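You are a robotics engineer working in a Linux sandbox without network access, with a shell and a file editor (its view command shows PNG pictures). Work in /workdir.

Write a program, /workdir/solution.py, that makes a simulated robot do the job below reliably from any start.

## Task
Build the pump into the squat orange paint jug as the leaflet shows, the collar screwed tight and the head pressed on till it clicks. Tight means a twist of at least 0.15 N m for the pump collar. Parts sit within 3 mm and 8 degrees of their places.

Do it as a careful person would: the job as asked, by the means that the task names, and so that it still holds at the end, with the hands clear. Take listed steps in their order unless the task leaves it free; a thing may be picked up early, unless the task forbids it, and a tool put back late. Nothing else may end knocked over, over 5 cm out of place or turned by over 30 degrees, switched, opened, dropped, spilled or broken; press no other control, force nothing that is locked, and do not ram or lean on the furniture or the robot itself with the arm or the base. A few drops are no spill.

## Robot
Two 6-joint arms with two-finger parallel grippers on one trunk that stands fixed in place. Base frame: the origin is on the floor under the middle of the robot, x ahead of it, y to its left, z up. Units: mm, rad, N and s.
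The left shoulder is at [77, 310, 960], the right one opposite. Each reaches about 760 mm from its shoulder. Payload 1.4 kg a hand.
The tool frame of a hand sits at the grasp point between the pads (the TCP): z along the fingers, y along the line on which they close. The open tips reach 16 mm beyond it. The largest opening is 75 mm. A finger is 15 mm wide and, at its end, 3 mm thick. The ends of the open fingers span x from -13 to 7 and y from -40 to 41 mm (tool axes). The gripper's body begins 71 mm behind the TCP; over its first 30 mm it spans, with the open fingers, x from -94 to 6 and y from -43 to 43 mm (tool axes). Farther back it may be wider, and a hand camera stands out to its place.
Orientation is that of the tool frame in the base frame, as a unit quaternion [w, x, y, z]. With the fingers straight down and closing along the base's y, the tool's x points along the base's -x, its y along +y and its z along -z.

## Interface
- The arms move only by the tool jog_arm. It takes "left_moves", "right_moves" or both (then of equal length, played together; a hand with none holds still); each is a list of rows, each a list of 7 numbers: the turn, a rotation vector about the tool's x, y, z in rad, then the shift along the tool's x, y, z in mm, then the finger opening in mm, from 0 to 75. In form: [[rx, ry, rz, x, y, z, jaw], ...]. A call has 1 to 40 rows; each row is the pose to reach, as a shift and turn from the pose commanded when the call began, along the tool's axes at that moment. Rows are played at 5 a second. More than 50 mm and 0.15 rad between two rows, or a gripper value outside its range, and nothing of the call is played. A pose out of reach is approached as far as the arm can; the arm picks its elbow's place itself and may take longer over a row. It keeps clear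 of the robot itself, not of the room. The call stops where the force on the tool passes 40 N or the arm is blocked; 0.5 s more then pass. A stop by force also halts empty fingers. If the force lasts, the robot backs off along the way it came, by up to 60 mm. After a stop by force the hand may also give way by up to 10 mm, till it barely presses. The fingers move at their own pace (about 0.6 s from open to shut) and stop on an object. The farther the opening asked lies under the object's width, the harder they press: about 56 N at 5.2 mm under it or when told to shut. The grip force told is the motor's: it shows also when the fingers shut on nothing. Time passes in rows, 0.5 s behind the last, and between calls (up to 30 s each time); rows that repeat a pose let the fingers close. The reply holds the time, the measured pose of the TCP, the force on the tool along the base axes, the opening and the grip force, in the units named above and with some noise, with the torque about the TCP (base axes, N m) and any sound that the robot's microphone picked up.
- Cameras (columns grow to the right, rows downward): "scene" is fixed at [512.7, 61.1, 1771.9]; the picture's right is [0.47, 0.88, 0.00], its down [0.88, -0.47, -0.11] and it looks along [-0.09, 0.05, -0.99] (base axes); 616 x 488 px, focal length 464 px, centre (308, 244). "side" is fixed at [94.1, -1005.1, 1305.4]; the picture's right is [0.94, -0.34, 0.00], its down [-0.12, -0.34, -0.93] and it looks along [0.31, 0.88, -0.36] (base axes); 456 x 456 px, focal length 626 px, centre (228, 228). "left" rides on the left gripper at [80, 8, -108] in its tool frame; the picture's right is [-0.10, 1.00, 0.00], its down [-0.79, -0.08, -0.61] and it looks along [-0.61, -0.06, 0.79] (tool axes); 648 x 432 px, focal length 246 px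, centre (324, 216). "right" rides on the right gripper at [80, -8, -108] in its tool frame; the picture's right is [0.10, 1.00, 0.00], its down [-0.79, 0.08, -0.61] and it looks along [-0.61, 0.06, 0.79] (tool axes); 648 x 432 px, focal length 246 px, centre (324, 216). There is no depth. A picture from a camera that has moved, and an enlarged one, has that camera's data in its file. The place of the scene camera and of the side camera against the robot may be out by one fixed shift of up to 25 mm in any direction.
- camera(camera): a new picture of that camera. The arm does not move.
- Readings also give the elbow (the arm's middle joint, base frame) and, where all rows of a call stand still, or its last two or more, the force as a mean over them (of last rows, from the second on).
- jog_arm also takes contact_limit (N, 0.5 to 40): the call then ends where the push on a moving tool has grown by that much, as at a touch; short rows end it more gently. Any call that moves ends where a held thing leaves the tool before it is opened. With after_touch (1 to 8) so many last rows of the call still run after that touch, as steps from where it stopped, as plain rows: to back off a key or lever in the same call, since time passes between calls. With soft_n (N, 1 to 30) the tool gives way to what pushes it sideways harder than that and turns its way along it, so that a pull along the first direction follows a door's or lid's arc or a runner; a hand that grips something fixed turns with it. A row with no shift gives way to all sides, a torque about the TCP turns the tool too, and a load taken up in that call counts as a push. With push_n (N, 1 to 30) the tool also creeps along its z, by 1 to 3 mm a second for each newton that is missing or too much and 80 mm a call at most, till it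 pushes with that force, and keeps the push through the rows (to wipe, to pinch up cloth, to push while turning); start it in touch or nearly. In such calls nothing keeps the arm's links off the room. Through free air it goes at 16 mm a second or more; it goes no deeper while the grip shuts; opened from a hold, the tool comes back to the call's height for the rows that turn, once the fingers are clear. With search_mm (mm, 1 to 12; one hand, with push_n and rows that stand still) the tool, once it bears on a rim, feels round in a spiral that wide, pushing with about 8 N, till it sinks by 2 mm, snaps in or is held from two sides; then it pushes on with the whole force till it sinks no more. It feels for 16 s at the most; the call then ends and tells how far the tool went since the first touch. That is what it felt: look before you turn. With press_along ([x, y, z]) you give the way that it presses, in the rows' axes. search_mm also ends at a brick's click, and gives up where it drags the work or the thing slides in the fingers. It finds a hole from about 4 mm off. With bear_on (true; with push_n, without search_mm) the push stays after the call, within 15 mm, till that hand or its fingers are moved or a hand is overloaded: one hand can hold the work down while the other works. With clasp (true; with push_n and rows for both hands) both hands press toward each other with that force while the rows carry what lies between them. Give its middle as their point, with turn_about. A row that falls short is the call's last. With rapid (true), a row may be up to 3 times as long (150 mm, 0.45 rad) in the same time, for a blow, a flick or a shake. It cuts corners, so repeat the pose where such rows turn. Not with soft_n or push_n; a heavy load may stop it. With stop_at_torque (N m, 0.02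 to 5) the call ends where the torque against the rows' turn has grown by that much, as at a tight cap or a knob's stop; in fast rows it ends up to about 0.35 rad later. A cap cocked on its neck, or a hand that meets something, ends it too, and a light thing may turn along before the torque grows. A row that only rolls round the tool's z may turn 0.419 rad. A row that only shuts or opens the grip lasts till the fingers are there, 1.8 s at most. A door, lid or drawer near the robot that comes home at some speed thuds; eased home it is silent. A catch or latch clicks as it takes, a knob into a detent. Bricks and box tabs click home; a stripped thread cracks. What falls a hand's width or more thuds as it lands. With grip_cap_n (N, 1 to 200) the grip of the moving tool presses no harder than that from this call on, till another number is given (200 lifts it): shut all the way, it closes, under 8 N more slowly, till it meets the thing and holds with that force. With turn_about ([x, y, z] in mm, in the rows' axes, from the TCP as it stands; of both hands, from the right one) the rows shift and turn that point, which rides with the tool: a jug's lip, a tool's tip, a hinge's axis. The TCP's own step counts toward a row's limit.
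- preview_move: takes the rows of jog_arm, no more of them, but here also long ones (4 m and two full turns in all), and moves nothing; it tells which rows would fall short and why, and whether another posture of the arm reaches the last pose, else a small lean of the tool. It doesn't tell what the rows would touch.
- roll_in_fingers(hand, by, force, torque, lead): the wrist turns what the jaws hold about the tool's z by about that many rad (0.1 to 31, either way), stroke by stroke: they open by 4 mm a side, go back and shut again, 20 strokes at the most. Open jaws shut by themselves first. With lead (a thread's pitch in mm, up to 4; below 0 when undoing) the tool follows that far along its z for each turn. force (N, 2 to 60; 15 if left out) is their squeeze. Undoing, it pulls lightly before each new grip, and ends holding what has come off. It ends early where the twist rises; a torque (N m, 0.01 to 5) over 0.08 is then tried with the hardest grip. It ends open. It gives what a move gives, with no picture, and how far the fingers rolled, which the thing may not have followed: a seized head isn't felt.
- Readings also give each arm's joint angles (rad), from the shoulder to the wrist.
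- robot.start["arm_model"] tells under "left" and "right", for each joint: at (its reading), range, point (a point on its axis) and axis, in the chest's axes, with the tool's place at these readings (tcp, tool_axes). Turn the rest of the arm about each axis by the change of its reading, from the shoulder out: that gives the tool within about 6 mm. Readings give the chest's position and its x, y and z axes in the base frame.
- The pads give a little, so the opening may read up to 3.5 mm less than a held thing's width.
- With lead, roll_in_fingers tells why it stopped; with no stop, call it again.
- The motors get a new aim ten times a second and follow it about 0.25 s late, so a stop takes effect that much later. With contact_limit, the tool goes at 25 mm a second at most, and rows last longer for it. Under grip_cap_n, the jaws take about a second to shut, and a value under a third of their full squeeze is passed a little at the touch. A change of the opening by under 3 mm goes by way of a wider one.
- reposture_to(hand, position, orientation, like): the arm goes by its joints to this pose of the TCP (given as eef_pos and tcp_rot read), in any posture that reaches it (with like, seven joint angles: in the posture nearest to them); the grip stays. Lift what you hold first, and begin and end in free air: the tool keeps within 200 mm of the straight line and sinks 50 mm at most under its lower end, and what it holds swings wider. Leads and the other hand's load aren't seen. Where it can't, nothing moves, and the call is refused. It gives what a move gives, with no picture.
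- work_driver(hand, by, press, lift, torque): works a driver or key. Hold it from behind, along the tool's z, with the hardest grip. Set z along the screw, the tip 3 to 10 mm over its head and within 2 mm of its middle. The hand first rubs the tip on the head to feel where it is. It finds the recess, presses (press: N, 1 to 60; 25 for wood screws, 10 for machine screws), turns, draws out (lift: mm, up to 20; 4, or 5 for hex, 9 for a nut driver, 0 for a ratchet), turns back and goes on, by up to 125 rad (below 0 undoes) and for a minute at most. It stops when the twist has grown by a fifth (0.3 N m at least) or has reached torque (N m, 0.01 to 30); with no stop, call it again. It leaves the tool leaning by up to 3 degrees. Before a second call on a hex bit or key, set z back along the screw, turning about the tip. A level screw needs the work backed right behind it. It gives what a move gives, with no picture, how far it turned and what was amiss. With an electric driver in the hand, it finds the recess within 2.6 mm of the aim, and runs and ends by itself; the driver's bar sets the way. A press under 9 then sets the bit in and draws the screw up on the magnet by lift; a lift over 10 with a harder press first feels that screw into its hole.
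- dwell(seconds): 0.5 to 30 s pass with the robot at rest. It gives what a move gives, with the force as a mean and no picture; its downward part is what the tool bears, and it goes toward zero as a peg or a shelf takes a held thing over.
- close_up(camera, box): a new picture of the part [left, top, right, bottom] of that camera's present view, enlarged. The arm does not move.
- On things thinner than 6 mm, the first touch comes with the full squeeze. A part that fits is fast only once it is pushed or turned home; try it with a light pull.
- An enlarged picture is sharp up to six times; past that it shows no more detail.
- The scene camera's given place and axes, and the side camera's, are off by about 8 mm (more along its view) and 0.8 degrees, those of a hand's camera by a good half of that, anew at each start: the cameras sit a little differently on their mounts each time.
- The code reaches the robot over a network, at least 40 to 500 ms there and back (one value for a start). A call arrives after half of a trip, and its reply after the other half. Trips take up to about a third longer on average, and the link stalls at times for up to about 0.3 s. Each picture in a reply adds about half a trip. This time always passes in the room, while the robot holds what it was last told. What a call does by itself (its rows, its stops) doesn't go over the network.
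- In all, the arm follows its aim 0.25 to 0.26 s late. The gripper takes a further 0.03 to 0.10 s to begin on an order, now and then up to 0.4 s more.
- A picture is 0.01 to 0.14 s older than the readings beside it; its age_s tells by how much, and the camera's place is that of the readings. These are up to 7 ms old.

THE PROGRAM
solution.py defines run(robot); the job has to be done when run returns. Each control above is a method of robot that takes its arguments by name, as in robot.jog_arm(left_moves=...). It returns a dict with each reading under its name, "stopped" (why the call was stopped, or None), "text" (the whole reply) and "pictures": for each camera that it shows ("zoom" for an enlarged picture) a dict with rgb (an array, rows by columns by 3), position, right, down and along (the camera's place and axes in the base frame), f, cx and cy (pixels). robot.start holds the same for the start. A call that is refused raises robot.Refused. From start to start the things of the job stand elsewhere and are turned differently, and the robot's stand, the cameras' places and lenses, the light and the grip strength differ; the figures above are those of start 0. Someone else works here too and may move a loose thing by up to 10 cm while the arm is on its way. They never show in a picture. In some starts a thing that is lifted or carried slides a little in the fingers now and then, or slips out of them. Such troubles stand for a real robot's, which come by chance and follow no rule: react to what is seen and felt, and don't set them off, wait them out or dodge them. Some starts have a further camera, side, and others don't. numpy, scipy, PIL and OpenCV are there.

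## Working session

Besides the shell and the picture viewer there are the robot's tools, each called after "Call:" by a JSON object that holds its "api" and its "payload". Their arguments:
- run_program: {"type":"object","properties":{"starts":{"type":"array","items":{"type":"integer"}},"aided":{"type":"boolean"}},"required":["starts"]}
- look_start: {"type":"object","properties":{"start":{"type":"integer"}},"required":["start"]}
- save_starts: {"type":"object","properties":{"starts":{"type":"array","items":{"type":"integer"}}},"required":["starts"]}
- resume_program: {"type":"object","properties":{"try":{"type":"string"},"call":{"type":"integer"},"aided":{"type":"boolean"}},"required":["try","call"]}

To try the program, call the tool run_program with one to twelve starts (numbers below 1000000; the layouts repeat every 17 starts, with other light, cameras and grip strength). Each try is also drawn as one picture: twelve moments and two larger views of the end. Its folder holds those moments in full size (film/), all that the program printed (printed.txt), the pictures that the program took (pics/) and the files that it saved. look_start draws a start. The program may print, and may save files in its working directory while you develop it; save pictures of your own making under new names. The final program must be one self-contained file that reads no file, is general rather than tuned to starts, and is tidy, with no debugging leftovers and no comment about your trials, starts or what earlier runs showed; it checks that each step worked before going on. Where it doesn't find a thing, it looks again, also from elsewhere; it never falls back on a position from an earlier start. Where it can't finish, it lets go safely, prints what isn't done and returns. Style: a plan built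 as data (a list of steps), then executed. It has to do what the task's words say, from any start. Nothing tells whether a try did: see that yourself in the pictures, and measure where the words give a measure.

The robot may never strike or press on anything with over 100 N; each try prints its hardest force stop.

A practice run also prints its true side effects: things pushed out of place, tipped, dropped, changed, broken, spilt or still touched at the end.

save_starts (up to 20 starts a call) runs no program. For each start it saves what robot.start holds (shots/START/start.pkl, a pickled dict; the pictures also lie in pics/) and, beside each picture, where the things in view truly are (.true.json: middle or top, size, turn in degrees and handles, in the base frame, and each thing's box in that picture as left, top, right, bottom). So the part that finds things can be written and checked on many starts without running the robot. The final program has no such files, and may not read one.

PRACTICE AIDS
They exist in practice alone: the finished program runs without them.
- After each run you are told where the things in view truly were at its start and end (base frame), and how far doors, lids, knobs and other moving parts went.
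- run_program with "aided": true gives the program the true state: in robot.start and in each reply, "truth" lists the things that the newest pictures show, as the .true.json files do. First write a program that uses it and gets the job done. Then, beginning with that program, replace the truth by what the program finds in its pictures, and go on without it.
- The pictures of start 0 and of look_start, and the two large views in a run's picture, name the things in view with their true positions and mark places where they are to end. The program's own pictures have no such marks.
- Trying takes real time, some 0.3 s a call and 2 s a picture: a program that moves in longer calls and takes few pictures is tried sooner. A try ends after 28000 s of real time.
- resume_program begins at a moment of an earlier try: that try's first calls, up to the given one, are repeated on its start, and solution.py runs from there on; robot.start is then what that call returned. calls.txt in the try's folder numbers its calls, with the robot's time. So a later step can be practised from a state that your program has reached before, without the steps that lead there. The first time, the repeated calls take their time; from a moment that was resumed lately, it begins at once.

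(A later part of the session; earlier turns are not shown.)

```bash
cd /workdir && cat src/g_job.py
```

```text
# ---------------------------------------------------------------- the job

@dataclass
class Part:
    """How a part is handled (mm, N). Heights are those above its own foot, or of its foot in the jug."""

    name: str
    width: float        # across the grip
    height: float
    grip: float         # height of the pads
    squeeze: float
    gates: tuple        # on its way in: (the thing it meets, at what height, with what height of its own, within)
    release: float      # height in the jug at which it is let go
    seat: float         # height at which it rests,
    slack: float        # give or take; None where it is out of sight


BARREL = Part("barrel", 26.4, 137.2, 136, 30, (("jug", NECK_TOP, 0, 3), ("jug", NECK_TOP, 63, 1)), 15, 12.1, 1.5)
BALL = Part("ball", 14, 14, 11, 15, (("barrel", 137.2, 0, 1.5),), 149.5, 74, None)
SPRING = Part("spring", 18.6, 33.2, 32, 15, (("barrel", 137.2, 0, 1.2),), 130.5, 91, None)
PISTON = Part("piston", 11.8, 70.2, 66, 25, (("barrel", 137.2, 0, 1.2),), 127.5, 125.2, 2.5)
COLLAR = Part("collar", 48.2, 32.1, 12.5, 40, (("piston", 70.2, 0, 3), ("piston", 70.2, 27, 1), ("jug", NECK_TOP, 0, 0.8)),
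              126.5, 128, 7)
RING = Part("ring", 22.7, 13, 10.5, 20, (("piston", 70.2, 0, 1),), 156.5, 153.6, 2)
HEAD = Part("head", 32.6, 27.9, 23, 200, (("piston", 70.2, 0, 0.8),), 183.3, 183.8, 2.5)

HOVER = 4.5
COLLAR_HOME, COLLAR_PITCH = 122.0, 4.0
SPINS = np.radians(np.arange(0, 360, 10))


def grip_pose(part, spin, lean):
    """The tool's pose in the part's frame."""
    return pose(UP * part.grip, leaning(spin, lean)) @ pose(-PAD)


def spout_in_the_way(part, spins):
    return (np.abs(wrap(spins - np.pi / 2)) > np.radians(46)) & (part is HEAD)


def turned(T, centre, angle):
    """A pose turned about the upright through a point."""
    return upright(*centre, angle) @ pose(-centre) @ T


class Handler(Finder):
    """Taking parts up, carrying them to the jug and turning them there."""

    # ------------------------------------------------------------ choosing

    def rate(self, arm, tool_sets, opening, ignore):
        """A cost for each set of poses that the tool has to take: low for easy reach and much room."""
        tool_sets = np.asarray(tool_sets)
        postures, margins = arm.solve(tool_sets)
        postures, margins = postures.reshape(len(tool_sets), -1, 6), margins.reshape(len(tool_sets), -1).min(1)
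        bend = np.abs(postures[..., 4] - np.pi / 2).max(1)
        stretch = np.maximum(1.1 - postures[..., 2].min(1), 0)
        cost = np.where(margins > 0.07, 15 * np.maximum(0.2 - margins, 0) + 0.5 * bend + 12 * stretch ** 2, np.inf)
        fine = np.isfinite(cost)
        if fine.any():
            gaps = self.room(arm, postures[fine], opening, ignore).reshape(fine.sum(), -1).min(1)
            cost[fine] += np.where(gaps > 0.5, 2 * np.maximum(1 - gaps / 12, 0), np.inf)
        return cost

    def column(self, part, grip):
        """The tool's highest and lowest pose over the jug."""
        name, height = part.gates[0][:2]
        top = self.things[name].point(height)[2] - self.jug.point()[2] + 22
        return [pose(self.jug.point(z)) @ grip for z in (top, part.release)]

    def rate_putting(self, part, arm, grips):
        return self.rate(arm, [self.column(part, grip) for grip in grips], part.width + 8,
                         [self.things[part.name]] + self.family(self.jug))

    def lift_of(self, part):
        """How far a part has to rise to be clear of what it stands in."""
        thing = self.things[part.name]
        if self.jug in thing.chain():
            return self.column(part, np.eye(4))[0][2, 3] - thing.point()[2]
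        return 100.0 if part is BARREL else 40.0

    def choose_grip(self, part):
        """The arm and the tool's pose on the part that suit both ends of the move."""
        thing, lift = self.things[part.name], self.lift_of(part)
        best = (np.inf,)
        for arm in self.arms:
            for lean in np.radians(np.arange(25, 80, 5)):
                grips = np.array([grip_pose(part, spin, lean) for spin in SPINS])
                taking = self.rate(arm, [[raised(thing.world() @ grip, z) for z in (0, lift)] for grip in grips],
                                   part.width + 14, self.family(self.jug if self.jug in thing.chain() else thing))
                taking[spout_in_the_way(part, SPINS)] = np.inf
                across = max(-arm.sign * thing.point()[1], 0)
                cost = taking.min() + self.rate_putting(part, arm, grips).min() + 2 * abs(lean - 0.75) + across / 200
                if cost < best[0]:
                    best = (cost, arm, grips[taking.argmin()])
        if not np.isfinite(best[0]):
            raise Trouble("no hand can take the %s to the jug" % part.name)
        return best[1:]

    def choose_spin(self, part, arm):
        """The turn with which the held part is best put in."""
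        costs = self.rate_putting(part, arm, [upright(0, 0, 0, spin) @ inv(arm.held.T) for spin in SPINS])
        if part is HEAD:
            costs += 0.7 * np.abs(wrap(SPINS - yaw_of(self.label.world())))
        if not np.isfinite(costs.min()):
            raise Trouble("the jug is out of the %s hand's reach" % arm.side)
        return SPINS[costs.argmin()]

    def choose_stroke(self, part, angle):
        """The arm and grip that can turn a part on the jug by the most of an angle, and how far that is."""
        thing, step = self.things[part.name], np.radians(5)
        spins = np.arange(72) * step * np.sign(angle)
        steps = min(int(abs(angle) / step) + 1, 36)
        best = (np.inf,)
        for arm in self.arms:
            for lean in np.radians(np.arange(35, 70, 5)):
                grips = np.array([grip_pose(part, spin, lean) for spin in spins])
                costs = self.rate(arm, [[thing.world() @ grip] for grip in grips], 75, self.family(self.jug))
                worst = np.maximum.accumulate([np.roll(costs, -k) for k in range(steps + 1)])
                worst[worst > 1.7] = np.inf
                worst[:, spout_in_the_way(part, spins)] = np.inf
                worst += 6 * step * (steps - np.arange(steps + 1))[:, None] + abs(lean - 0.8)
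                length, first = np.unravel_index(worst.argmin(), worst.shape)
                if length and worst[length, first] < best[0]:
                    best = (worst[length, first], arm, grips[first], np.clip(angle, -length * step, length * step))
        if not np.isfinite(best[0]):
            raise Trouble("no hand can turn the %s" % part.name)
        return best[1:]

    # ------------------------------------------------------------ the idle hand

    def watch(self, arm, focus, keep_off):
        """Puts the idle hand's camera where it sees the focus from across the working hand's line of sight."""
        sight = focus - (keep_off[0] @ self.other(arm).camera.T)[:3, 3]
        options = []
        for bearing in arm.bearing(focus) + np.radians(np.arange(-70, 71, 10)):
            for distance in (220, 260, 300, 350):
                for lean in np.radians((35, 45)):
                    axes = leaning(bearing, lean)
                    eye = focus - distance * rot(UP * bearing) @ [np.cos(0.35), 0, -np.sin(0.35)]
                    across = abs(np.sin(bearing - np.arctan2(sight[1], sight[0])))
                    options.append((pose(eye - axes @ arm.camera.T[:3, 3], axes), distance / 150 - 4 * across))
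        tools = np.array([T for T, _ in options])
        costs = self.rate(arm, tools[:, None], 75, ()) + [cost for _, cost in options]
        arm.jaw, fine = 75.0, np.flatnonzero(np.isfinite(costs))
        if len(fine):
            gaps = self.apart(arm, arm.solve(tools[fine])[0], self.other(arm).solve(keep_off)[0])
            costs[fine[gaps < 10]] = np.inf
        if np.isfinite(costs.min()):
            self.travel(arm, tools[costs.argmin()])
        else:
            self.park(arm)

    def make_way(self, arm, keep_off):
        """Parks the idle hand if it is near the poses that the working hand is to take."""
        postures = arm.solve(keep_off)[0]
        if self.apart(arm, np.r_[postures, np.linspace(arm.posture(), postures[0], 6)[1:]]).min() < 20:
            self.park(self.other(arm))

    # ------------------------------------------------------------ taking hold

    def reach_for(self, part, arm, grip):
        """Brings the open fingers round a part, looking at it on the way down."""
        thing = self.things[part.name]
        clear = part.height - part.grip + 14.5
        arm.jaw = min(75.0, part.width + 30)
        self.make_way(arm, [raised(thing.world() @ grip, z) for z in (50, 0, self.lift_of(part))])
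        before = thing.point()
        self.travel(arm, raised(thing.world() @ grip, clear + 30))
        self.look_round(arm, thing)
        if np.linalg.norm(thing.point() - before) > 15:
            raise Trouble("the %s has been moved" % part.name)
        arm.jaw = min(75.0, part.width + 14)
        for height, within, radius in ((clear, 2, 45), (5, 1.5, 35)):
            self.settle(arm, raised(thing.world() @ grip, height), within, 2.5)
            self.look(arm, thing.point(part.grip), max(radius, part.width), thing)
        self.settle(arm, thing.world() @ grip, 1.0, 1.0)

    def grasp(self, part, arm):
        self.jaws(arm, 0, grip_cap_n=part.squeeze)
        if abs(arm.width - part.width + 1) > 3:
            raise Trouble("the fingers closed to %.1f mm on the %s" % (arm.width, part.name))

    def pick(self, part):
        """Returns the arm that holds the part."""
        thing = self.things[part.name]
        for arm in self.arms:
            if arm.held is thing:
                return arm
        arm, grip = self.choose_grip(part)
        lift = self.lift_of(part)
        self.reach_for(part, arm, grip)
        self.grasp(part, arm)
        T = inv(arm.tool.world()) @ thing.world()
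        T[:3, :3] = swing(T[:3, 2], unit(T[:3, 2] * [1, 0, 1])) @ T[:3, :3]
        T[:3, 3] += apply(inv(arm.tool.world()), thing.point(part.grip)) * [1, 0, 1] - apply(T, UP * part.grip)
        self.belief.place(thing, arm.tool, T, [1.2, 0.3, 1.2, 0.5, 1.5, 0.5], inv(T) @ pose(PAD))
        arm.held, arm.hold_width = thing, arm.width
        self.slide(arm, raised(arm.tool.world(), lift))
        self.look(arm, thing.point(part.grip - min(part.height / 3, 20)), 40, thing)
        return arm

    # ------------------------------------------------------------ putting in

    def over(self, arm, gate, height, spin):
        """The tool's pose that holds its part upright, with the part's own height of the gate so far over it."""
        name, mouth, own, _ = gate
        return upright(*self.things[name].point(mouth) + UP * (height - own), spin) @ inv(arm.held.T)

    def height_in_jug(self, thing):
        return thing.point()[2] - self.jug.point()[2]

    def line_up(self, arm, gate, spin):
        """Centres the held part just above a gate, looking from two sides after each move."""
        name, mouth, own, within = gate
        met, held = self.things[name], arm.held
        for _ in range(6):
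            self.settle(arm, self.over(arm, gate, HOVER, spin), 0.7 * within, 2.5, apply(held.T, UP * own))
            for viewer in (self.other(arm), arm):
                self.look(viewer, met.point(mouth + 3 - own / 3 * (name == "piston")), 32, held, met)
            if np.linalg.norm((held.point(own) - met.point(mouth))[:2]) < within:
                return
        raise Trouble("the %s could not be centred" % held.name)

    def offer(self, part):
        """Takes a part to the jug and through its gates, up to the last. Returns the arm and the part's turn."""
        arm = self.pick(part)
        watcher, spin = self.other(arm), self.choose_spin(part, arm)
        column = self.column(part, upright(0, 0, 0, spin) @ inv(arm.held.T))
        met = self.things[part.gates[0][0]]
        mouth = met.point(part.gates[0][1])
        self.make_way(arm, column)
        self.travel(arm, column[0])
        self.watch(watcher, mouth, column)
        self.look_round(watcher, self.jug)
        if np.linalg.norm(met.point(part.gates[0][1]) - mouth) > 15:
            raise Trouble("the jug has been moved")
        self.look(arm, None, None, arm.held)
        self.look(watcher, mouth + UP * min(part.height / 2 + 10, 55), max(part.height / 2 + 10, 50), arm.held, met)
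        for gate in part.gates:
            self.line_up(arm, gate, spin)
        return arm, spin

    def lower(self, part, arm, spin, height):
        """Lowers the held part through its last gate, with no push, till its foot is at a height in the jug."""
        goal = self.over(arm, part.gates[-1], 0, spin)
        goal = raised(goal, self.jug.point(height)[2] - (goal @ arm.held.T)[2, 3])
        stop = self.bear(arm, between(arm.tool.world(), goal, 5), 0)
        if stop:
            raise Trouble("the %s met something: %s" % (part.name, stop))
        self.unsettle(arm.held, 1.5)
        self.look(self.other(arm), arm.held.point(part.grip - 10), 40, arm.held)

    def let_go(self, part, arm):
        """Opens the fingers, takes the hand up and away, and allows for what the touch has shifted."""
        thing = self.things[part.name]
        T = inv(self.jug.world()) @ thing.world()
        arm.held = None
        self.belief.place(thing, self.jug, T, [1, 1, 2, 1, 1, 3 * (part is HEAD)])
        self.jaws(arm, part.width + 14)
        self.slide(arm, raised(arm.tool.world(), part.height - part.grip + 30))
        for member in self.family(self.jug):
            self.unsettle(member, 0.5 if member is self.jug else 2)

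    def seat(self, part, arm):
        """Checks that a part which was let go has come to rest in its place."""
        thing = self.things[part.name]
        focus, yaw = thing.point(part.grip), yaw_of(thing.T)
        if part.slack is None:
            before = self.belief.copy()
            count, share = self.look(self.other(arm), focus, 40)[thing]
            if count >= 14 and share > 0.72:
                raise Trouble("the %s is stuck in the barrel's mouth" % part.name)
            self.belief.restore(before)
            self.belief.place(thing, self.jug, upright(0, 0, part.seat), [0] * 6)
            thing.shown = False
            return
        self.belief.place(thing, self.jug, upright(0, 0, part.seat, yaw), [0.7, 0.7, 1 + part.slack / 2, 1, 1, 3 * (part is HEAD)])
        for viewer in (self.other(arm), arm):
            self.look(viewer, thing.point(part.height - 15), 48, thing)
        if abs(self.height_in_jug(thing) - part.seat) > part.slack:
            raise Trouble("the %s rests %.1f mm off its seat" % (part.name, self.height_in_jug(thing) - part.seat))

    def back_off(self, arm):
        """Takes a hand, with what it holds, straight up out of the work."""
        if not arm.held and arm.jaw < arm.width:
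            self.jaws(arm, arm.width + 14)
        tools = [raised(arm.tool.world(), z) for z in range(0, 170, 10)]
        postures, margins = arm.solve(tools, arm.q)
        free = (self.room(arm, postures) > 15) | (np.roll(margins, -1) < 0) | (np.arange(len(tools)) == len(tools) - 1)
        if free.argmax():
            self.bear(arm, between(tools[0], tools[free.argmax()], 6), 0)


class Job(Handler):
    """The steps of the plan. Each may be begun again after trouble."""

    def survey(self):
        for arm in self.arms:
            self.park(arm)
        names = ("jug", "board", "collar", "ring", "block")
        self.find([self.things[name] for name in names])
        for arm in self.arms:
            self.look(arm, np.mean([self.things[name].point(40) for name in names], 0), 200, self.jug)

    def insert(self, part):
        arm, spin = self.offer(part)
        inside = self.height_in_jug(arm.held) - 18
        if inside > part.release + 3:
            self.lower(part, arm, spin, inside)
            if self.height_in_jug(arm.held) > inside + 9:
                raise Trouble("the %s has caught on a rim" % part.name)
        self.lower(part, arm, spin, part.release)
        self.let_go(part, arm)
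        self.seat(part, arm)

    def screw(self, part):
        """Turns the collar stroke by stroke till it is home and drags the jug round with it."""
        collar = self.things[part.name]
        arm, grip, sweep = self.choose_stroke(part, -np.pi)
        watcher = self.other(arm)
        self.park(watcher)
        jug_yaw = self.find_label(watcher)
        self.reach_for(part, arm, grip)
        for _ in range(12):
            self.grasp(part, arm)
            hold, done, tight = arm.tool.world(), 0.0, False
            while done - sweep > 0.1 and not tight:
                left = (self.height_in_jug(collar) - COLLAR_HOME) * 2 * np.pi / COLLAR_PITCH
                step, (push, twist) = min(max(left - 0.35, 0.16), done - sweep), (8, -0.2) if left < 0.8 else (4, -0.06)
                self.bear(arm, [turned(hold, collar.point(), done)] * 2, [push / 2, push])
                angles = done - step * eased(step / 0.06)
                stop = self.bear(arm, [turned(hold, collar.point(), a) for a in angles], push, twist)
                if stop:
                    raise Trouble("the hand was stopped while screwing: %s" % stop)
                done = angles[-1]
                self.belief.loosen(collar, [0.2, 0.2, 1.5 + 2 * (left > 9), 0.3, 0.3, 0])
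                self.look(arm, collar.point(15), 45, collar)
                tight = wrap(jug_yaw - self.find_label(watcher)) > np.radians(3) or arm.torque[2] > 0.5
                self.note(arm, left)
            self.bear(arm, [arm.tool.world()] * 3, [3, 1.5, 0])
            self.jaws(arm, 75)
            back = -done * (0.5 if tight else 1)
            self.drive(arm, self.postures(arm, [turned(arm.tool.world(), collar.point(), a) for a in back * eased(back / 0.08)]))
            self.look(arm, collar.point(15), 45, collar)
            if tight:
                break
            self.settle(arm, collar.world() @ grip, 1.2, 2)
        self.slide(arm, raised(arm.tool.world(), 45))
        if not tight or self.height_in_jug(collar) > COLLAR_HOME + 1:
            raise Trouble("the collar has not run home")

    def note(self, *a):
        pass

    def press(self, part):
        """Pushes the head on with a little more force each time till it clicks. The push eases within the same call."""
        self.find_label(self.arms[0])
        arm, spin = self.offer(part)
        head = arm.held
        self.lower(part, arm, spin, self.things["piston"].point(70.2 - 3)[2] - self.jug.point()[2])
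        self.heard = ""
        for push in (9, 14, 19, 24):
            start = arm.tool.world()
            end = raised(start, part.release - self.height_in_jug(head))
            tools = [raised(start, share * (end - start)[2, 3]) for share in np.linspace(0, 2, 21).clip(0, 1)]
            self.bear(arm, tools, push * (1 - np.abs(np.linspace(-1, 1, 21))))
            self.unsettle(head, 1)
            self.unsettle(self.things["piston"], 1.5)
            self.look(self.other(arm), head.point(5), 45, head)
            if "snap" in self.heard or "click" in self.heard:
                break
            if self.height_in_jug(head) > part.release + 9:
                raise Trouble("the head has not found the stem")
        else:
            raise Trouble("the head has not clicked")
        self.let_go(part, arm)
        self.seat(part, arm)

    def aim(self, part):
        """Turns the head till its spout is over the middle of the label."""
        head = self.things[part.name]
        for _ in range(5):
            angle = wrap(self.find_label(self.arms[0]) - yaw_of(head.world()))
            if abs(angle) < np.radians(3):
                return
            arm, grip, angle = self.choose_stroke(part, angle)
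            self.make_way(arm, [turned(head.world() @ grip, head.point(), a) for a in (0, angle)])
            self.reach_for(part, arm, grip)
            self.grasp(part, arm)
            hold = arm.tool.world()
            self.bear(arm, [turned(hold, head.point(), a) for a in angle * eased(abs(angle) / 0.05)], 1)
            head.T = head.T @ upright(0, 0, 0, wrap(yaw_of(arm.tool.world()) - yaw_of(hold)))
            self.let_go(part, arm)
            self.seat(part, arm)
        raise Trouble("the spout does not stay over the label")

    def withdraw(self):
        for arm in self.arms:
            self.back_off(arm)
            self.park(arm)

    def recover(self, trouble):
        """Frees the hands and finds what has gone astray."""
        for arm in self.arms:
            self.back_off(arm)
        lost = [self.base_of(thing) for thing in getattr(trouble, "things", ())]
        lost = [thing for thing in dict.fromkeys(lost) if thing.parent is self.table]
        if lost:
            self.find(lost)


PLAN = [
    ("find the things", Job.survey),
    ("put the barrel into the jug", Job.insert, BARREL),
    ("put the ball into the barrel", Job.insert, BALL),
    ("put the spring on the ball", Job.insert, SPRING),
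    ("put the piston on the spring", Job.insert, PISTON),
    ("set the collar on the jug's neck", Job.insert, COLLAR),
    ("screw the collar tight", Job.screw, COLLAR),
    ("put the dose ring on the stem", Job.insert, RING),
    ("press the head on till it clicks", Job.press, HEAD),
    ("turn the spout over the label", Job.aim, HEAD),
    ("take the hands clear", Job.withdraw),
]
```

```bash
cd /workdir && ls runs | tail -8 && cat solution.py && cat replay.py mont.py t11.py t14.py && nproc && free -g && head -c 9000 runs/028*/dev.log
```

```text
021_start2
022_start2
023_start2
024_start2
025_start2
027_start16
027_start3
028_start16
import sys; sys.path.insert(0,'/workdir')
from dev import *
def run(robot):
    J=Dev(robot); go(J)
from dev import *
from mont import mont
import glob
class Dummy:
    Refused=Exception
    def __init__(s,n): s.start=pickle.load(open('/workdir/shots/%d/start.pkl'%(n%17),'rb'))
_J=None
def load(path,after=False):
    global _J
    d=pickle.load(open(path,'rb'))
    if _J is None: _J=Job(Dummy(0))
    J=_J; fr=J.belief.frames; st,cov=d['after' if after else 'copy']
    J.belief.restore(([(T,None if p is None else fr[p],sh) for T,p,sh in st],cov))
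    for a in J.arms:
        a.held=next((t for t in J.things.values() if t.parent is a.tool),None)
    cam=next(f for f in fr if f.name==d['cam'])
    v=View(cam,dict(rgb=cv2.imdecode(d['jpg'],1),f=d['f'],cx=d['centre'][0]+.5,cy=d['centre'][1]+.5))
    return J,v,d
def rep_str(rep): return ' '.join('%s:%d/%.2f'%(k.name.replace(' finger','F'),n,sh) for k,(n,sh) in rep.items() if n>5)
def section(v,frame,rr,z0,z1,k=10):
    W=frame.world(); e=apply(inv(W),v.camera.point()); side=unit(np.cross(UP,e))
    R,Z=np.meshgrid(np.arange(-rr,rr,1/k),np.arange(z1,z0,-1/k)); P=apply(W,R[...,None]*side+Z[...,None]*UP)
    px=v.project(P)[0].astype(np.float32); im=np.clip(cv2.remap(v.rgb,px[...,0],px[...,1],cv2.INTER_CUBIC)*1.2,0,255).astype(np.uint8)
    for z in range(int(np.ceil(z0)),int(z1)+1):
        y=int(round((z1-z)*k)); cv2.line(im,(0,y),(14 if z%5==0 else 5,y),(255,0,0),1)
        if z%10==0: cv2.putText(im,str(z),(16,y+4),0,.4,(255,0,0))
    for s in frame.solids:
        if isinstance(s,Lathe) and np.allclose(s.T,np.eye(4)):
            for r,z in s.rz:
                for sg in(1,-1): cv2.circle(im,(int(round((rr+sg*r)*k)),int(round((z1-z)*k))),2,(0,255,0),-1)
    return im
import sys
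from PIL import Image, ImageDraw
def mont(files, out, cols=3, w=None, labels=None):
    ims=[Image.open(f).convert('RGB') if isinstance(f,str) else Image.fromarray(f) for f in files]
    if w: ims=[i.resize((w,int(i.height*w/i.width)),Image.LANCZOS) for i in ims]
    W=max(i.width for i in ims);H=max(i.height for i in ims)
    rows=(len(ims)+cols-1)//cols
    M=Image.new('RGB',(W*cols,H*rows))
    for k,i in enumerate(ims):
        d=ImageDraw.Draw(i); 
        lab=labels[k] if labels else (files[k][-32:] if isinstance(files[k],str) else str(k))
        d.text((3,3),lab,fill=(255,255,0))
        M.paste(i,((k%cols)*W,(k//cols)*H))
    M.save(out)
if __name__=='__main__':
    mont(sys.argv[4:],sys.argv[1],int(sys.argv[2]),int(sys.argv[3]) or None)
from replay import *
import json
np.set_printoptions(precision=2,suppress=True,linewidth=170)
def truth(n,cam='scene'): return {short(t['name']):t for t in json.load(open('shots/%d/pics/000_%s.true.json'%(n,cam)))['things']}
def start(n): return pickle.load(open('shots/%d/start.pkl'%n,'rb'))
if __name__=='__main__':
  acc={}
  for n in range(37):
    p=start(n)['pictures']['scene']; T=truth(n)
    cam=Frame('scene',None,pose(p['position'],squared(np.c_[p['right'],p['down'],p['along']]))); v=View(cam,p)
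    sh=np.median([ (np.array(T[k]['box'][:2])+T[k]['box'][2:])/2-.5-v.project(np.array(T[k]['centre']))[0] for k in ('ring','collar','ball','spring','piston') if k in T],0)
    def col(P):
        px=(v.project(P)[0]+sh).astype(np.float32); return np.median(cv2.remap(v.rgb,px[None,:,0],px[None,:,1],cv2.INTER_LINEAR)[0],0)
    g=np.array([(x,y,740) for x in range(420,620,10) for y in range(-250,150,10)],float); tab=col(g)
    a=np.linspace(0,6.28,24); c=np.c_[np.cos(a),np.sin(a),0*a]
    out={'table':tab}
    for k,r,z in(('jug',35,95),('collar',12,32),('ring',9,13),('head',6,28),('piston',2,40),('board',45,12),('block',30,12),('barrel',4,115),('ball',2,7),('spring',6,20)):
        if k in T: out[k]=col(np.r_[T[k]['centre'][:2],T[k]['foot_top_z'][0]+z]+r*c)
    for k,x in out.items():
        w=x/tab; acc.setdefault(k,[]).append(np.r_[w.mean() if k!='table' else x.mean(),(w[0]-w[1])/w.sum(),(w[1]-w[2])/w.sum()] if k!='table' else np.r_[x.mean(),(x[0]-x[1])/x.sum(),(x[1]-x[2])/x.sum()])
    if n<20: print(n,p['f'].__round__(),np.round(p['position']),sh.round(),tab,list(start(n)['pictures']))
  for k,x in acc.items():
    x=np.array(x); print(k,len(x),*[np.percentile(x[:,i],[0,10,50,90,100]) for i in range(3)])
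from replay import *
import cProfile,pstats
for seed in range(3):
    J,v,d=load('runs/028_start16/p005.pkl'); J.belief.random=np.random.default_rng(seed)
    T0=[f.T for f in J.belief.frames]; C=J.belief.cover.copy()
    r=J.take_in(v); print(rep_str(r))
    x=np.zeros(len(C))
    for f,T in zip(J.belief.frames,T0):
        if f.slot is not None:
            x[f.slot]=twist_of(inv(T)@f.T)
            if np.abs(x[f.slot][:3]).max()>1 and seed==0: print('  ',f.name,x[f.slot]*[1,1,1,57,57,57],'sd',np.sqrt(np.diag(C)[f.slot])*[1,1,1,57,57,57])
    print('maha',np.sqrt(x@np.linalg.solve(C+1e-6*np.eye(len(C)),x)),J.jug.point())
J,v,d=load('runs/028_start16/p035.pkl')
cProfile.run('J.take_in(v)','/tmp/prof'); pstats.Stats('/tmp/prof').sort_stats('cumtime').print_stats(14)
2
               total        used        free      shared  buff/cache   available
Mem:               3           0           3           0           0           3
Swap:              0           0           0
===== 0 find the things
  #1 drive l 21 asked [ -0.4 255.6 -22.7] err [ 0.3 -0.2  1.2] F [0.9 0.5 0.8] w 75.1 q3 2.1
  #2 drive r 16 asked [ 41.4  63.8 -43.2] err [ 0.2 -1.3  1.7] F [ 1.7 -0.6  0.3] w 75.2 q3 2.1
p000 #4 scene f1711 1.3s dtool jug:225/0.96
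SPOT jug scene True [563.4 -61.1 740. ] yaw 0 [560.0, -56.0, 807.0]
p001 #5 scene f2202 1.6s dtool jug:47/1.00 barrel:186/0.92 ball:24/0.94 spring:84/0.94 piston:113/0.95 board:652/0.96
SPOT board scene True [526.9 124.5 740. ] yaw -102 [528.0, 131.0, 787.0]
p002 #6 scene f2828 1.6s dtool collar:327/0.91
SPOT collar scene True [ 406.  -199.6  740. ] yaw -0 [406.0, -193.0, 756.0]
p003 #7 scene f2807 1.2s dtool ring:122/0.65
SPOT ring scene False [  0.  -0. 740.] yaw -0 [552.0, -155.0, 746.0]
p004 #8 scene f2807 1.6s dtool head:267/0.91 block:281/0.96
SPOT block scene True [ 573.6 -253.7  740. ] yaw -102 [572.0, -249.0, 758.0]
p005 #10 left f1473 1.6s dtool [-25.3  -3.2   2.3] jug:158/0.87 ball:14/0.93 spring:32/0.89 collar:49/0.98 ring:56/0.95 head:178/0.96 board:58/0.98 block:155/0.85 leftF:165/0.92
SPOT ring left True [ 503.7 -174.2  739.8] yaw -0 [552.0, -155.0, 746.0]
p006 #11 left f707 0.5s dtool [-0.4 -3.1  0. ] jug:79/0.92 barrel:151/0.95 ball:14/0.85 spring:40/0.94 piston:74/0.97 collar:115/0.94 ring:28/0.90 head:87/0.94 board:385/0.98 block:73/0.98 leftF:153/0.98
p007 #12 right f518 1.7s dtool [-26.5   1.9  -6.5] jug:146/0.70 ball:12/0.82 spring:20/0.87 piston:42/0.95 collar:134/0.54 ring:45/0.90 head:102/0.85 board:146/0.91 block:103/0.87 rightF:101/0.99 rightF:78/0.96
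SAVED 0 at call 12
DONE 0 call 12 t 12.1 real 52
===== 1 put the barrel into the jug
GRIP barrel left lean 55 yaw -14
  #13 drive l 22 asked [ 247.5 -250.6  -43. ] err [-2.4 -2.4 -4.3] F [-2.   0.6  0.4] w 56.1 q3 1.9
p008 #14 left f245 1.7s dtool [ -8.2 -40.2  -0.8] jug:149/0.95 barrel:192/0.93 head:28/0.91 board:72/0.92 leftF:69/0.99 leftF:66/0.98
  #15 drive l 11 asked [ 20.9  38.8 -25.5] err [-1.5 -0.4 -0.9] F [-2.9  0.3  0.3] w 40.3 q3 1.9
  #15 settle l True calls 1 from [-20.9 -39.4  25.8] left [-1.5 -0.4 -0.9] tol 2.0 2.5
p009 #16 left f680 1.6s dtool [-0.4 -1.5 -0.7] barrel:498/0.95 leftF:135/0.94 leftF:114/0.92
  #18 settle l True calls 2 from [-2.5 -1.9  9.3] left [ 0.3 -0.8  1.9] tol 1.5 2.5
p010 #19 left f869 1.5s dtool [ 0.3  0.3 -0.7] barrel:569/0.95 leftF:157/0.93 leftF:141/0.88
  #25 settle l True calls 6 from [ 0.6 -0.4  6.2] left [ 0.  -0.5  0.9] tol 1.0 1.0
  #26 jaws l 0 -> 26.0 F [-1.9  0.9 -0.2] grip 26.1
  #27 drive l 20 asked [ -0.   0. 100.] err [-0.8  0.7 -0.9] F [ 0.3  1.1 -1.6] w 26.0 q3 1.7
p011 #28 left f757 1.5s dtool [ 0. -0. -0.] held [ 0.1  0.1 -0.1 -0.2  0.2  0.3] barrel:535/0.94 leftF:96/0.98 leftF:82/0.96
  #29 drive l 14 asked [  -7.9 -214.6   44.9] err [-0.9  1.8 -0.8] F [-4.   3.6 -2.4] w 26.0 q3 1.0
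  #30 drive r 19 asked [185.9 239.4 -35.7] err [-2.   2.4 -1.7] F [-3.   0.2 -0.5] w 75.2 q3 1.9
p012 #31 right f245 1.6s dtool [-8.9  3.5  3.4] held [ 0.5 -0.  -0.3 -0.2 -0.2  0.2] jug:138/0.92 barrel:119/0.90 ball:12/0.87 spring:25/0.88 piston:37/0.97 board:135/0.98 rightF:64/0.99 rightF:68/0.94
p013 #32 left f245 1.5s dtool [ 0.5 -0.7  0.3] held [-0.2  0.1 -0.   0.2  0.6 -0.3] barrel:244/0.97 leftF:64/0.99 leftF:63/0.99
p014 #33 right f680 0.5s dtool [0.5 1.4 0. ] held [ 0.1  0.  -0.2  0.  -0.2 -0. ] jug:232/0.94 barrel:210/0.95 spring:14/0.92 piston:77/0.97 board:212/0.97 rightF:107/0.93 rightF:164/0.96
  #34 drive l 6 asked [  3.7  -4.9 -13.8] err [-0.3  1.5 -5.5] F [-1.7  1.4 -0.3] w 26.0 q3 1.0
  #36 settle l True calls 3 from [-4.2  2.9 13.8] left [-0.2  0.9 -0.7] tol 2.1 2.5
p015 #37 right f1473 1.5s dtool [ 0.   0.1 -0.5] held [ 0.1 -0.   0.   0.  -0.2 -0. ] jug:485/0.97 barrel:131/0.99 board:13/0.98 rightF:76/0.94
p016 #38 left f906 1.5s dtool [ 0.  -0.1  0.1] held [-0.  -0.   0.1  0.   0.1 -0. ] barrel:306/0.95
  #39 drive l 13 asked [ -0.5  -0.2 -60.6] err [ 1.5 -2.3  1.1] F [-0.2  0.4  0.8] w 26.0 q3 1.2
  #41 settle l True calls 3 from [-0.4  0.5 60.5] left [-0.1 -0.1  0.6] tol 0.7 2.5
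p017 #42 right f1473 1.8s dtool [0.1 0.2 0.1] held [-0.2 -0.   0.5  0.2 -0.1 -0.3] jug:423/0.98 barrel:213/0.94 board:13/0.99 rightF:76/0.94
p018 #43 left f914 1.5s dtool [-1.2 -1.9  1.2] held [ 0.7  0.1 -0.2 -0.1 -0.5  0.2] jug:423/0.95 barrel:253/0.93 block:22/0.88
  #48 settle l True calls 5 from [-1.3 -3.8  1. ] left [ 0.5 -0.5 -0.6] tol 0.7 2.5
p019 #49 right f1473 1.7s dtool [-0.1  0.3 -0. ] held [ 0.1  0.   0.1  0.  -0.1 -0. ] jug:421/0.97 barrel:211/0.94 board:11/0.99 rightF:76/0.94
p020 #50 left f920 1.8s dtool [-0.7 -1.   0.3] held [-0.  -0.  -0.2 -0.   0.1  0. ] jug:407/0.95 barrel:254/0.93 block:18/0.89
  #52 settle l True calls 2 from [-0.3 -1.4 -0.6] left [ 0.5 -0.2 -0.2] tol 0.7 2.5
p021 #53 right f1473 1.8s dtool [-0.1  0.3 -0. ] held [ 0.   0.   0.2  0.  -0.1 -0. ] jug:426/0.98 barrel:213/0.93 board:13/0.99 rightF:75/0.95
p022 #54 left f920 1.7s dtool [-0.4 -0.9  0.3] held [ 0.  -0.  -0.2 -0.   0.  -0. ] jug:410/0.95 barrel:255/0.94 block:26/0.86
  #55 bear l 7 push 0 asked [ -0.5   1.6 -18.1] err [ 0.6 -1.   4.2] F [ 1.5 -0.8  0.5] T10 [ 0.7  0.4 -0.2] w 26.0
p023 #56 right f1348 1.6s dtool [-0.2  0.   0.3] held [-1.4  0.  -1.  -0.   0.9  0. ] barrel:360/0.93 leftF:36/0.57 leftF:128/0.84 rightF:175/0.93
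  #57 bear l 13 push 0 asked [ -1.2   1.  -47.9] err [ 0.5 -0.4  2.7] F [0.3 0.5 1.1] T10 [ 0.4  0.3 -0.2] w 26.0
p024 #58 right f1378 1.7s dtool [ 0.1  0.  -0.1] held [ 0.1 -0.   0.6 -0.1  0.4  0.1] jug:310/0.96 barrel:291/0.95 board:19/0.99 leftF:35/0.59 leftF:148/0.87 rightF:102/0.94
  #59 jaws l 40.4 -> 41.0 F [ 0.5 -1.   2.1] grip 0.0
  #60 drive l 8 asked [-0.   0.  31.2] err [-0.1 -1.  -0.6] F [-0.3  0.8 -1.7] w 41.0 q3 1.3
p025 #61 right f1153 1.4s dtool [ 0.7  0.3 -0.2] jug:183/0.92 barrel:368/0.96 spring:50/0.91 board:154/0.98 rightF:93/0.94
p026 #62 left f614 1.3s dtool [0.6 0.4 0.5] jug:196/0.93 barrel:354/0.95 head:93/0.94 block:41/0.90 leftF:28/0.98 leftF:13/0.98
STATE barrel world [544.4 -71.9 750.8] in jug [ 0.7 -0.4 12.3] tilt 0.1 yaw -130 truth [561.0, -57.0, 820.0] 0 [752.0, 889.0] -127.0 jug [560.0, -56.0, 807.0] -100.0
SAVED 1 at call 62
DONE 1 call 62 t 129.7 real 271
===== 2 put the ball into the barrel
GRIP ball left lean 45 yaw -24
  #63 drive l 21 asked [ -67.8  156.7 -111.8] err [ 3.6 -2.2  4.2] F [ 0.9 -0.4 -1.8] w 44.1 q3 2.0
p027 #64 left f245 1.4s dtool [2.2 0.9 1.4] jug:81/0.94 ball:19/0.89 spring:40/0.88 piston:98/0.96 ring:30/0.98 head:65/0.90 board:331/0.97 block:55/0.97 leftF:69/0.99 leftF:66/1.00
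  #65 drive l 9 asked [ -5.6   3.2 -35.5] err [ 0.7 -1.2  0.6] F [-0.2 -0.9  1.6] w 27.7 q3 2.1
  #65 settle l True calls 1 from [ 5.8 -3.1 35.6] left [ 0.7 -1.2  0.6] tol 2.0 2.5
p028 #66 left f684 1.3s dtool [ 0.1  0.4 -0.3] jug:67/0.89 ball:52/0.85 spring:75/0.85 board:305/0.95 leftF:124/0.96 leftF:108/0.98
  #67 drive l 5 asked [ -0.9   0.9 -12.5] err [-1.   0.1 -0.6] F [-0.2 -0.5  1.2] w 27.7 q3 2.1
  #67 settle l True calls 1 from [ 0.9 -0.9 12.6] left [-1.   0.1 -0.6] tol 1.5 2.5
p029 #68 left f884 1.4s dtool [ 0.2  0.2 -0.9] jug:51/0.84 ball:67/0.75 spring:83/0.79 board:159/0.96 leftF:174/0.91 leftF:155/0.97
  #70 settle l True calls 2 from [-0.9  0.3  3.5] left [-0.3  0.4  0.8] tol 1.0 1.0
  #71 jaws l 0 -> 12.9 F [ 0.3 -0.5  0. ] grip 13.4
  #72 drive l 10 asked [-0.  0. 40.] err [-1.2 -0.  -0.6] F [ 0.1  0.3 -1.8] w 12.9 q3 2.1
p030 #73 left f768 1.5s dtool [0.6 1.3 1.1] held [-0.7  0.  -0.5 -0.  -0.   0. ] jug:94/0.91 ball:44/0.97 spring:91/0.81 board:258/0.98 leftF:151/0.90 leftF:137/0.93
  #74 drive r 18 asked [-155.7 -247.9   38.2] err [-0.9 -0.3  1.8] F [ 1.3 -1.4  0.4] w 75.2 q3 2.0
  #75 drive l 23 asked [  65.7 -159.5  116. ] err [-0.4  2.6  0.5] F [ 1.2 -1.1 -0.7] w 12.9 q3 1.0
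  #76 drive r 16 asked [128.8 223.3 -36.2] err [ 0.1  1.  -2. ] F [-2.6 -0.8 -0.3] w 75.2 q3 1.8
p031 #77 right f245 1.5s dtool [-4.8  1.   2.9] held [-1.7  0.  -1.6 -0.  -0.1  0. ] jug:87/0.96 barrel:63/0.89 spring:24/0.87 piston:35/0.96 ring:43/0.95 head:80/0.90 board:139/0.98 block:21/0.99 leftF:14/1.00 rightF:64/0.99 rightF:68/0.99
p032 #78 left f245 1.5s dtool [-3.8 -5.9  2.2] held [ 1.8  0.   1.2 -0.   0.2  0. ] jug:73/0.94 barrel:120/0.93 ball:14/0.98 ring:34/0.94 head:76/0.95 block:81/0.98 leftF:65/0.96 leftF:65/0.99
p033 #79 right f1273 1.6s dtool [ 0.8  0.2 -0.3] held [-0.5  0.   0.5 -0.  -0.2  0. ] jug:131/0.92 barrel:333/0.94 ball:23/0.87 leftF:80/1.00 rightF:146/0.92
  #80 drive l 6 asked [  7.   -1.5 -16.2] err [ 0.6 -1.   2. ] F [-3.6  0.9  0.2] w 12.9 q3 1.0
  #81 settle l True calls 2 from [-6.8  1.7 16.2] left [-0.7  0.1 -0.4] tol 1.0 2.5
p034 #82 right f1473 1.5s dtool [ 0.   0.1 -0.4] held [-0.4  0.   0.2 -0.  -0.1  0. ] jug:164/0.93 barrel:365/0.92 ball:22/0.76 leftF:92/1.00 rightF:115/0.90
p035 #83 left f973 1.5s dtool [-0.7 -1.4  0.7] held [ 0.4  0.   0.1 -0.   0.1  0. ] jug:130/0.86 barrel:466/0.93 ball:56/0.92 leftF:136/0.86 leftF:121/0.88
  #84 settle l True calls 1 from [-1.7 -2.  -0.9] left [-0.2 -0.  -1.
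```

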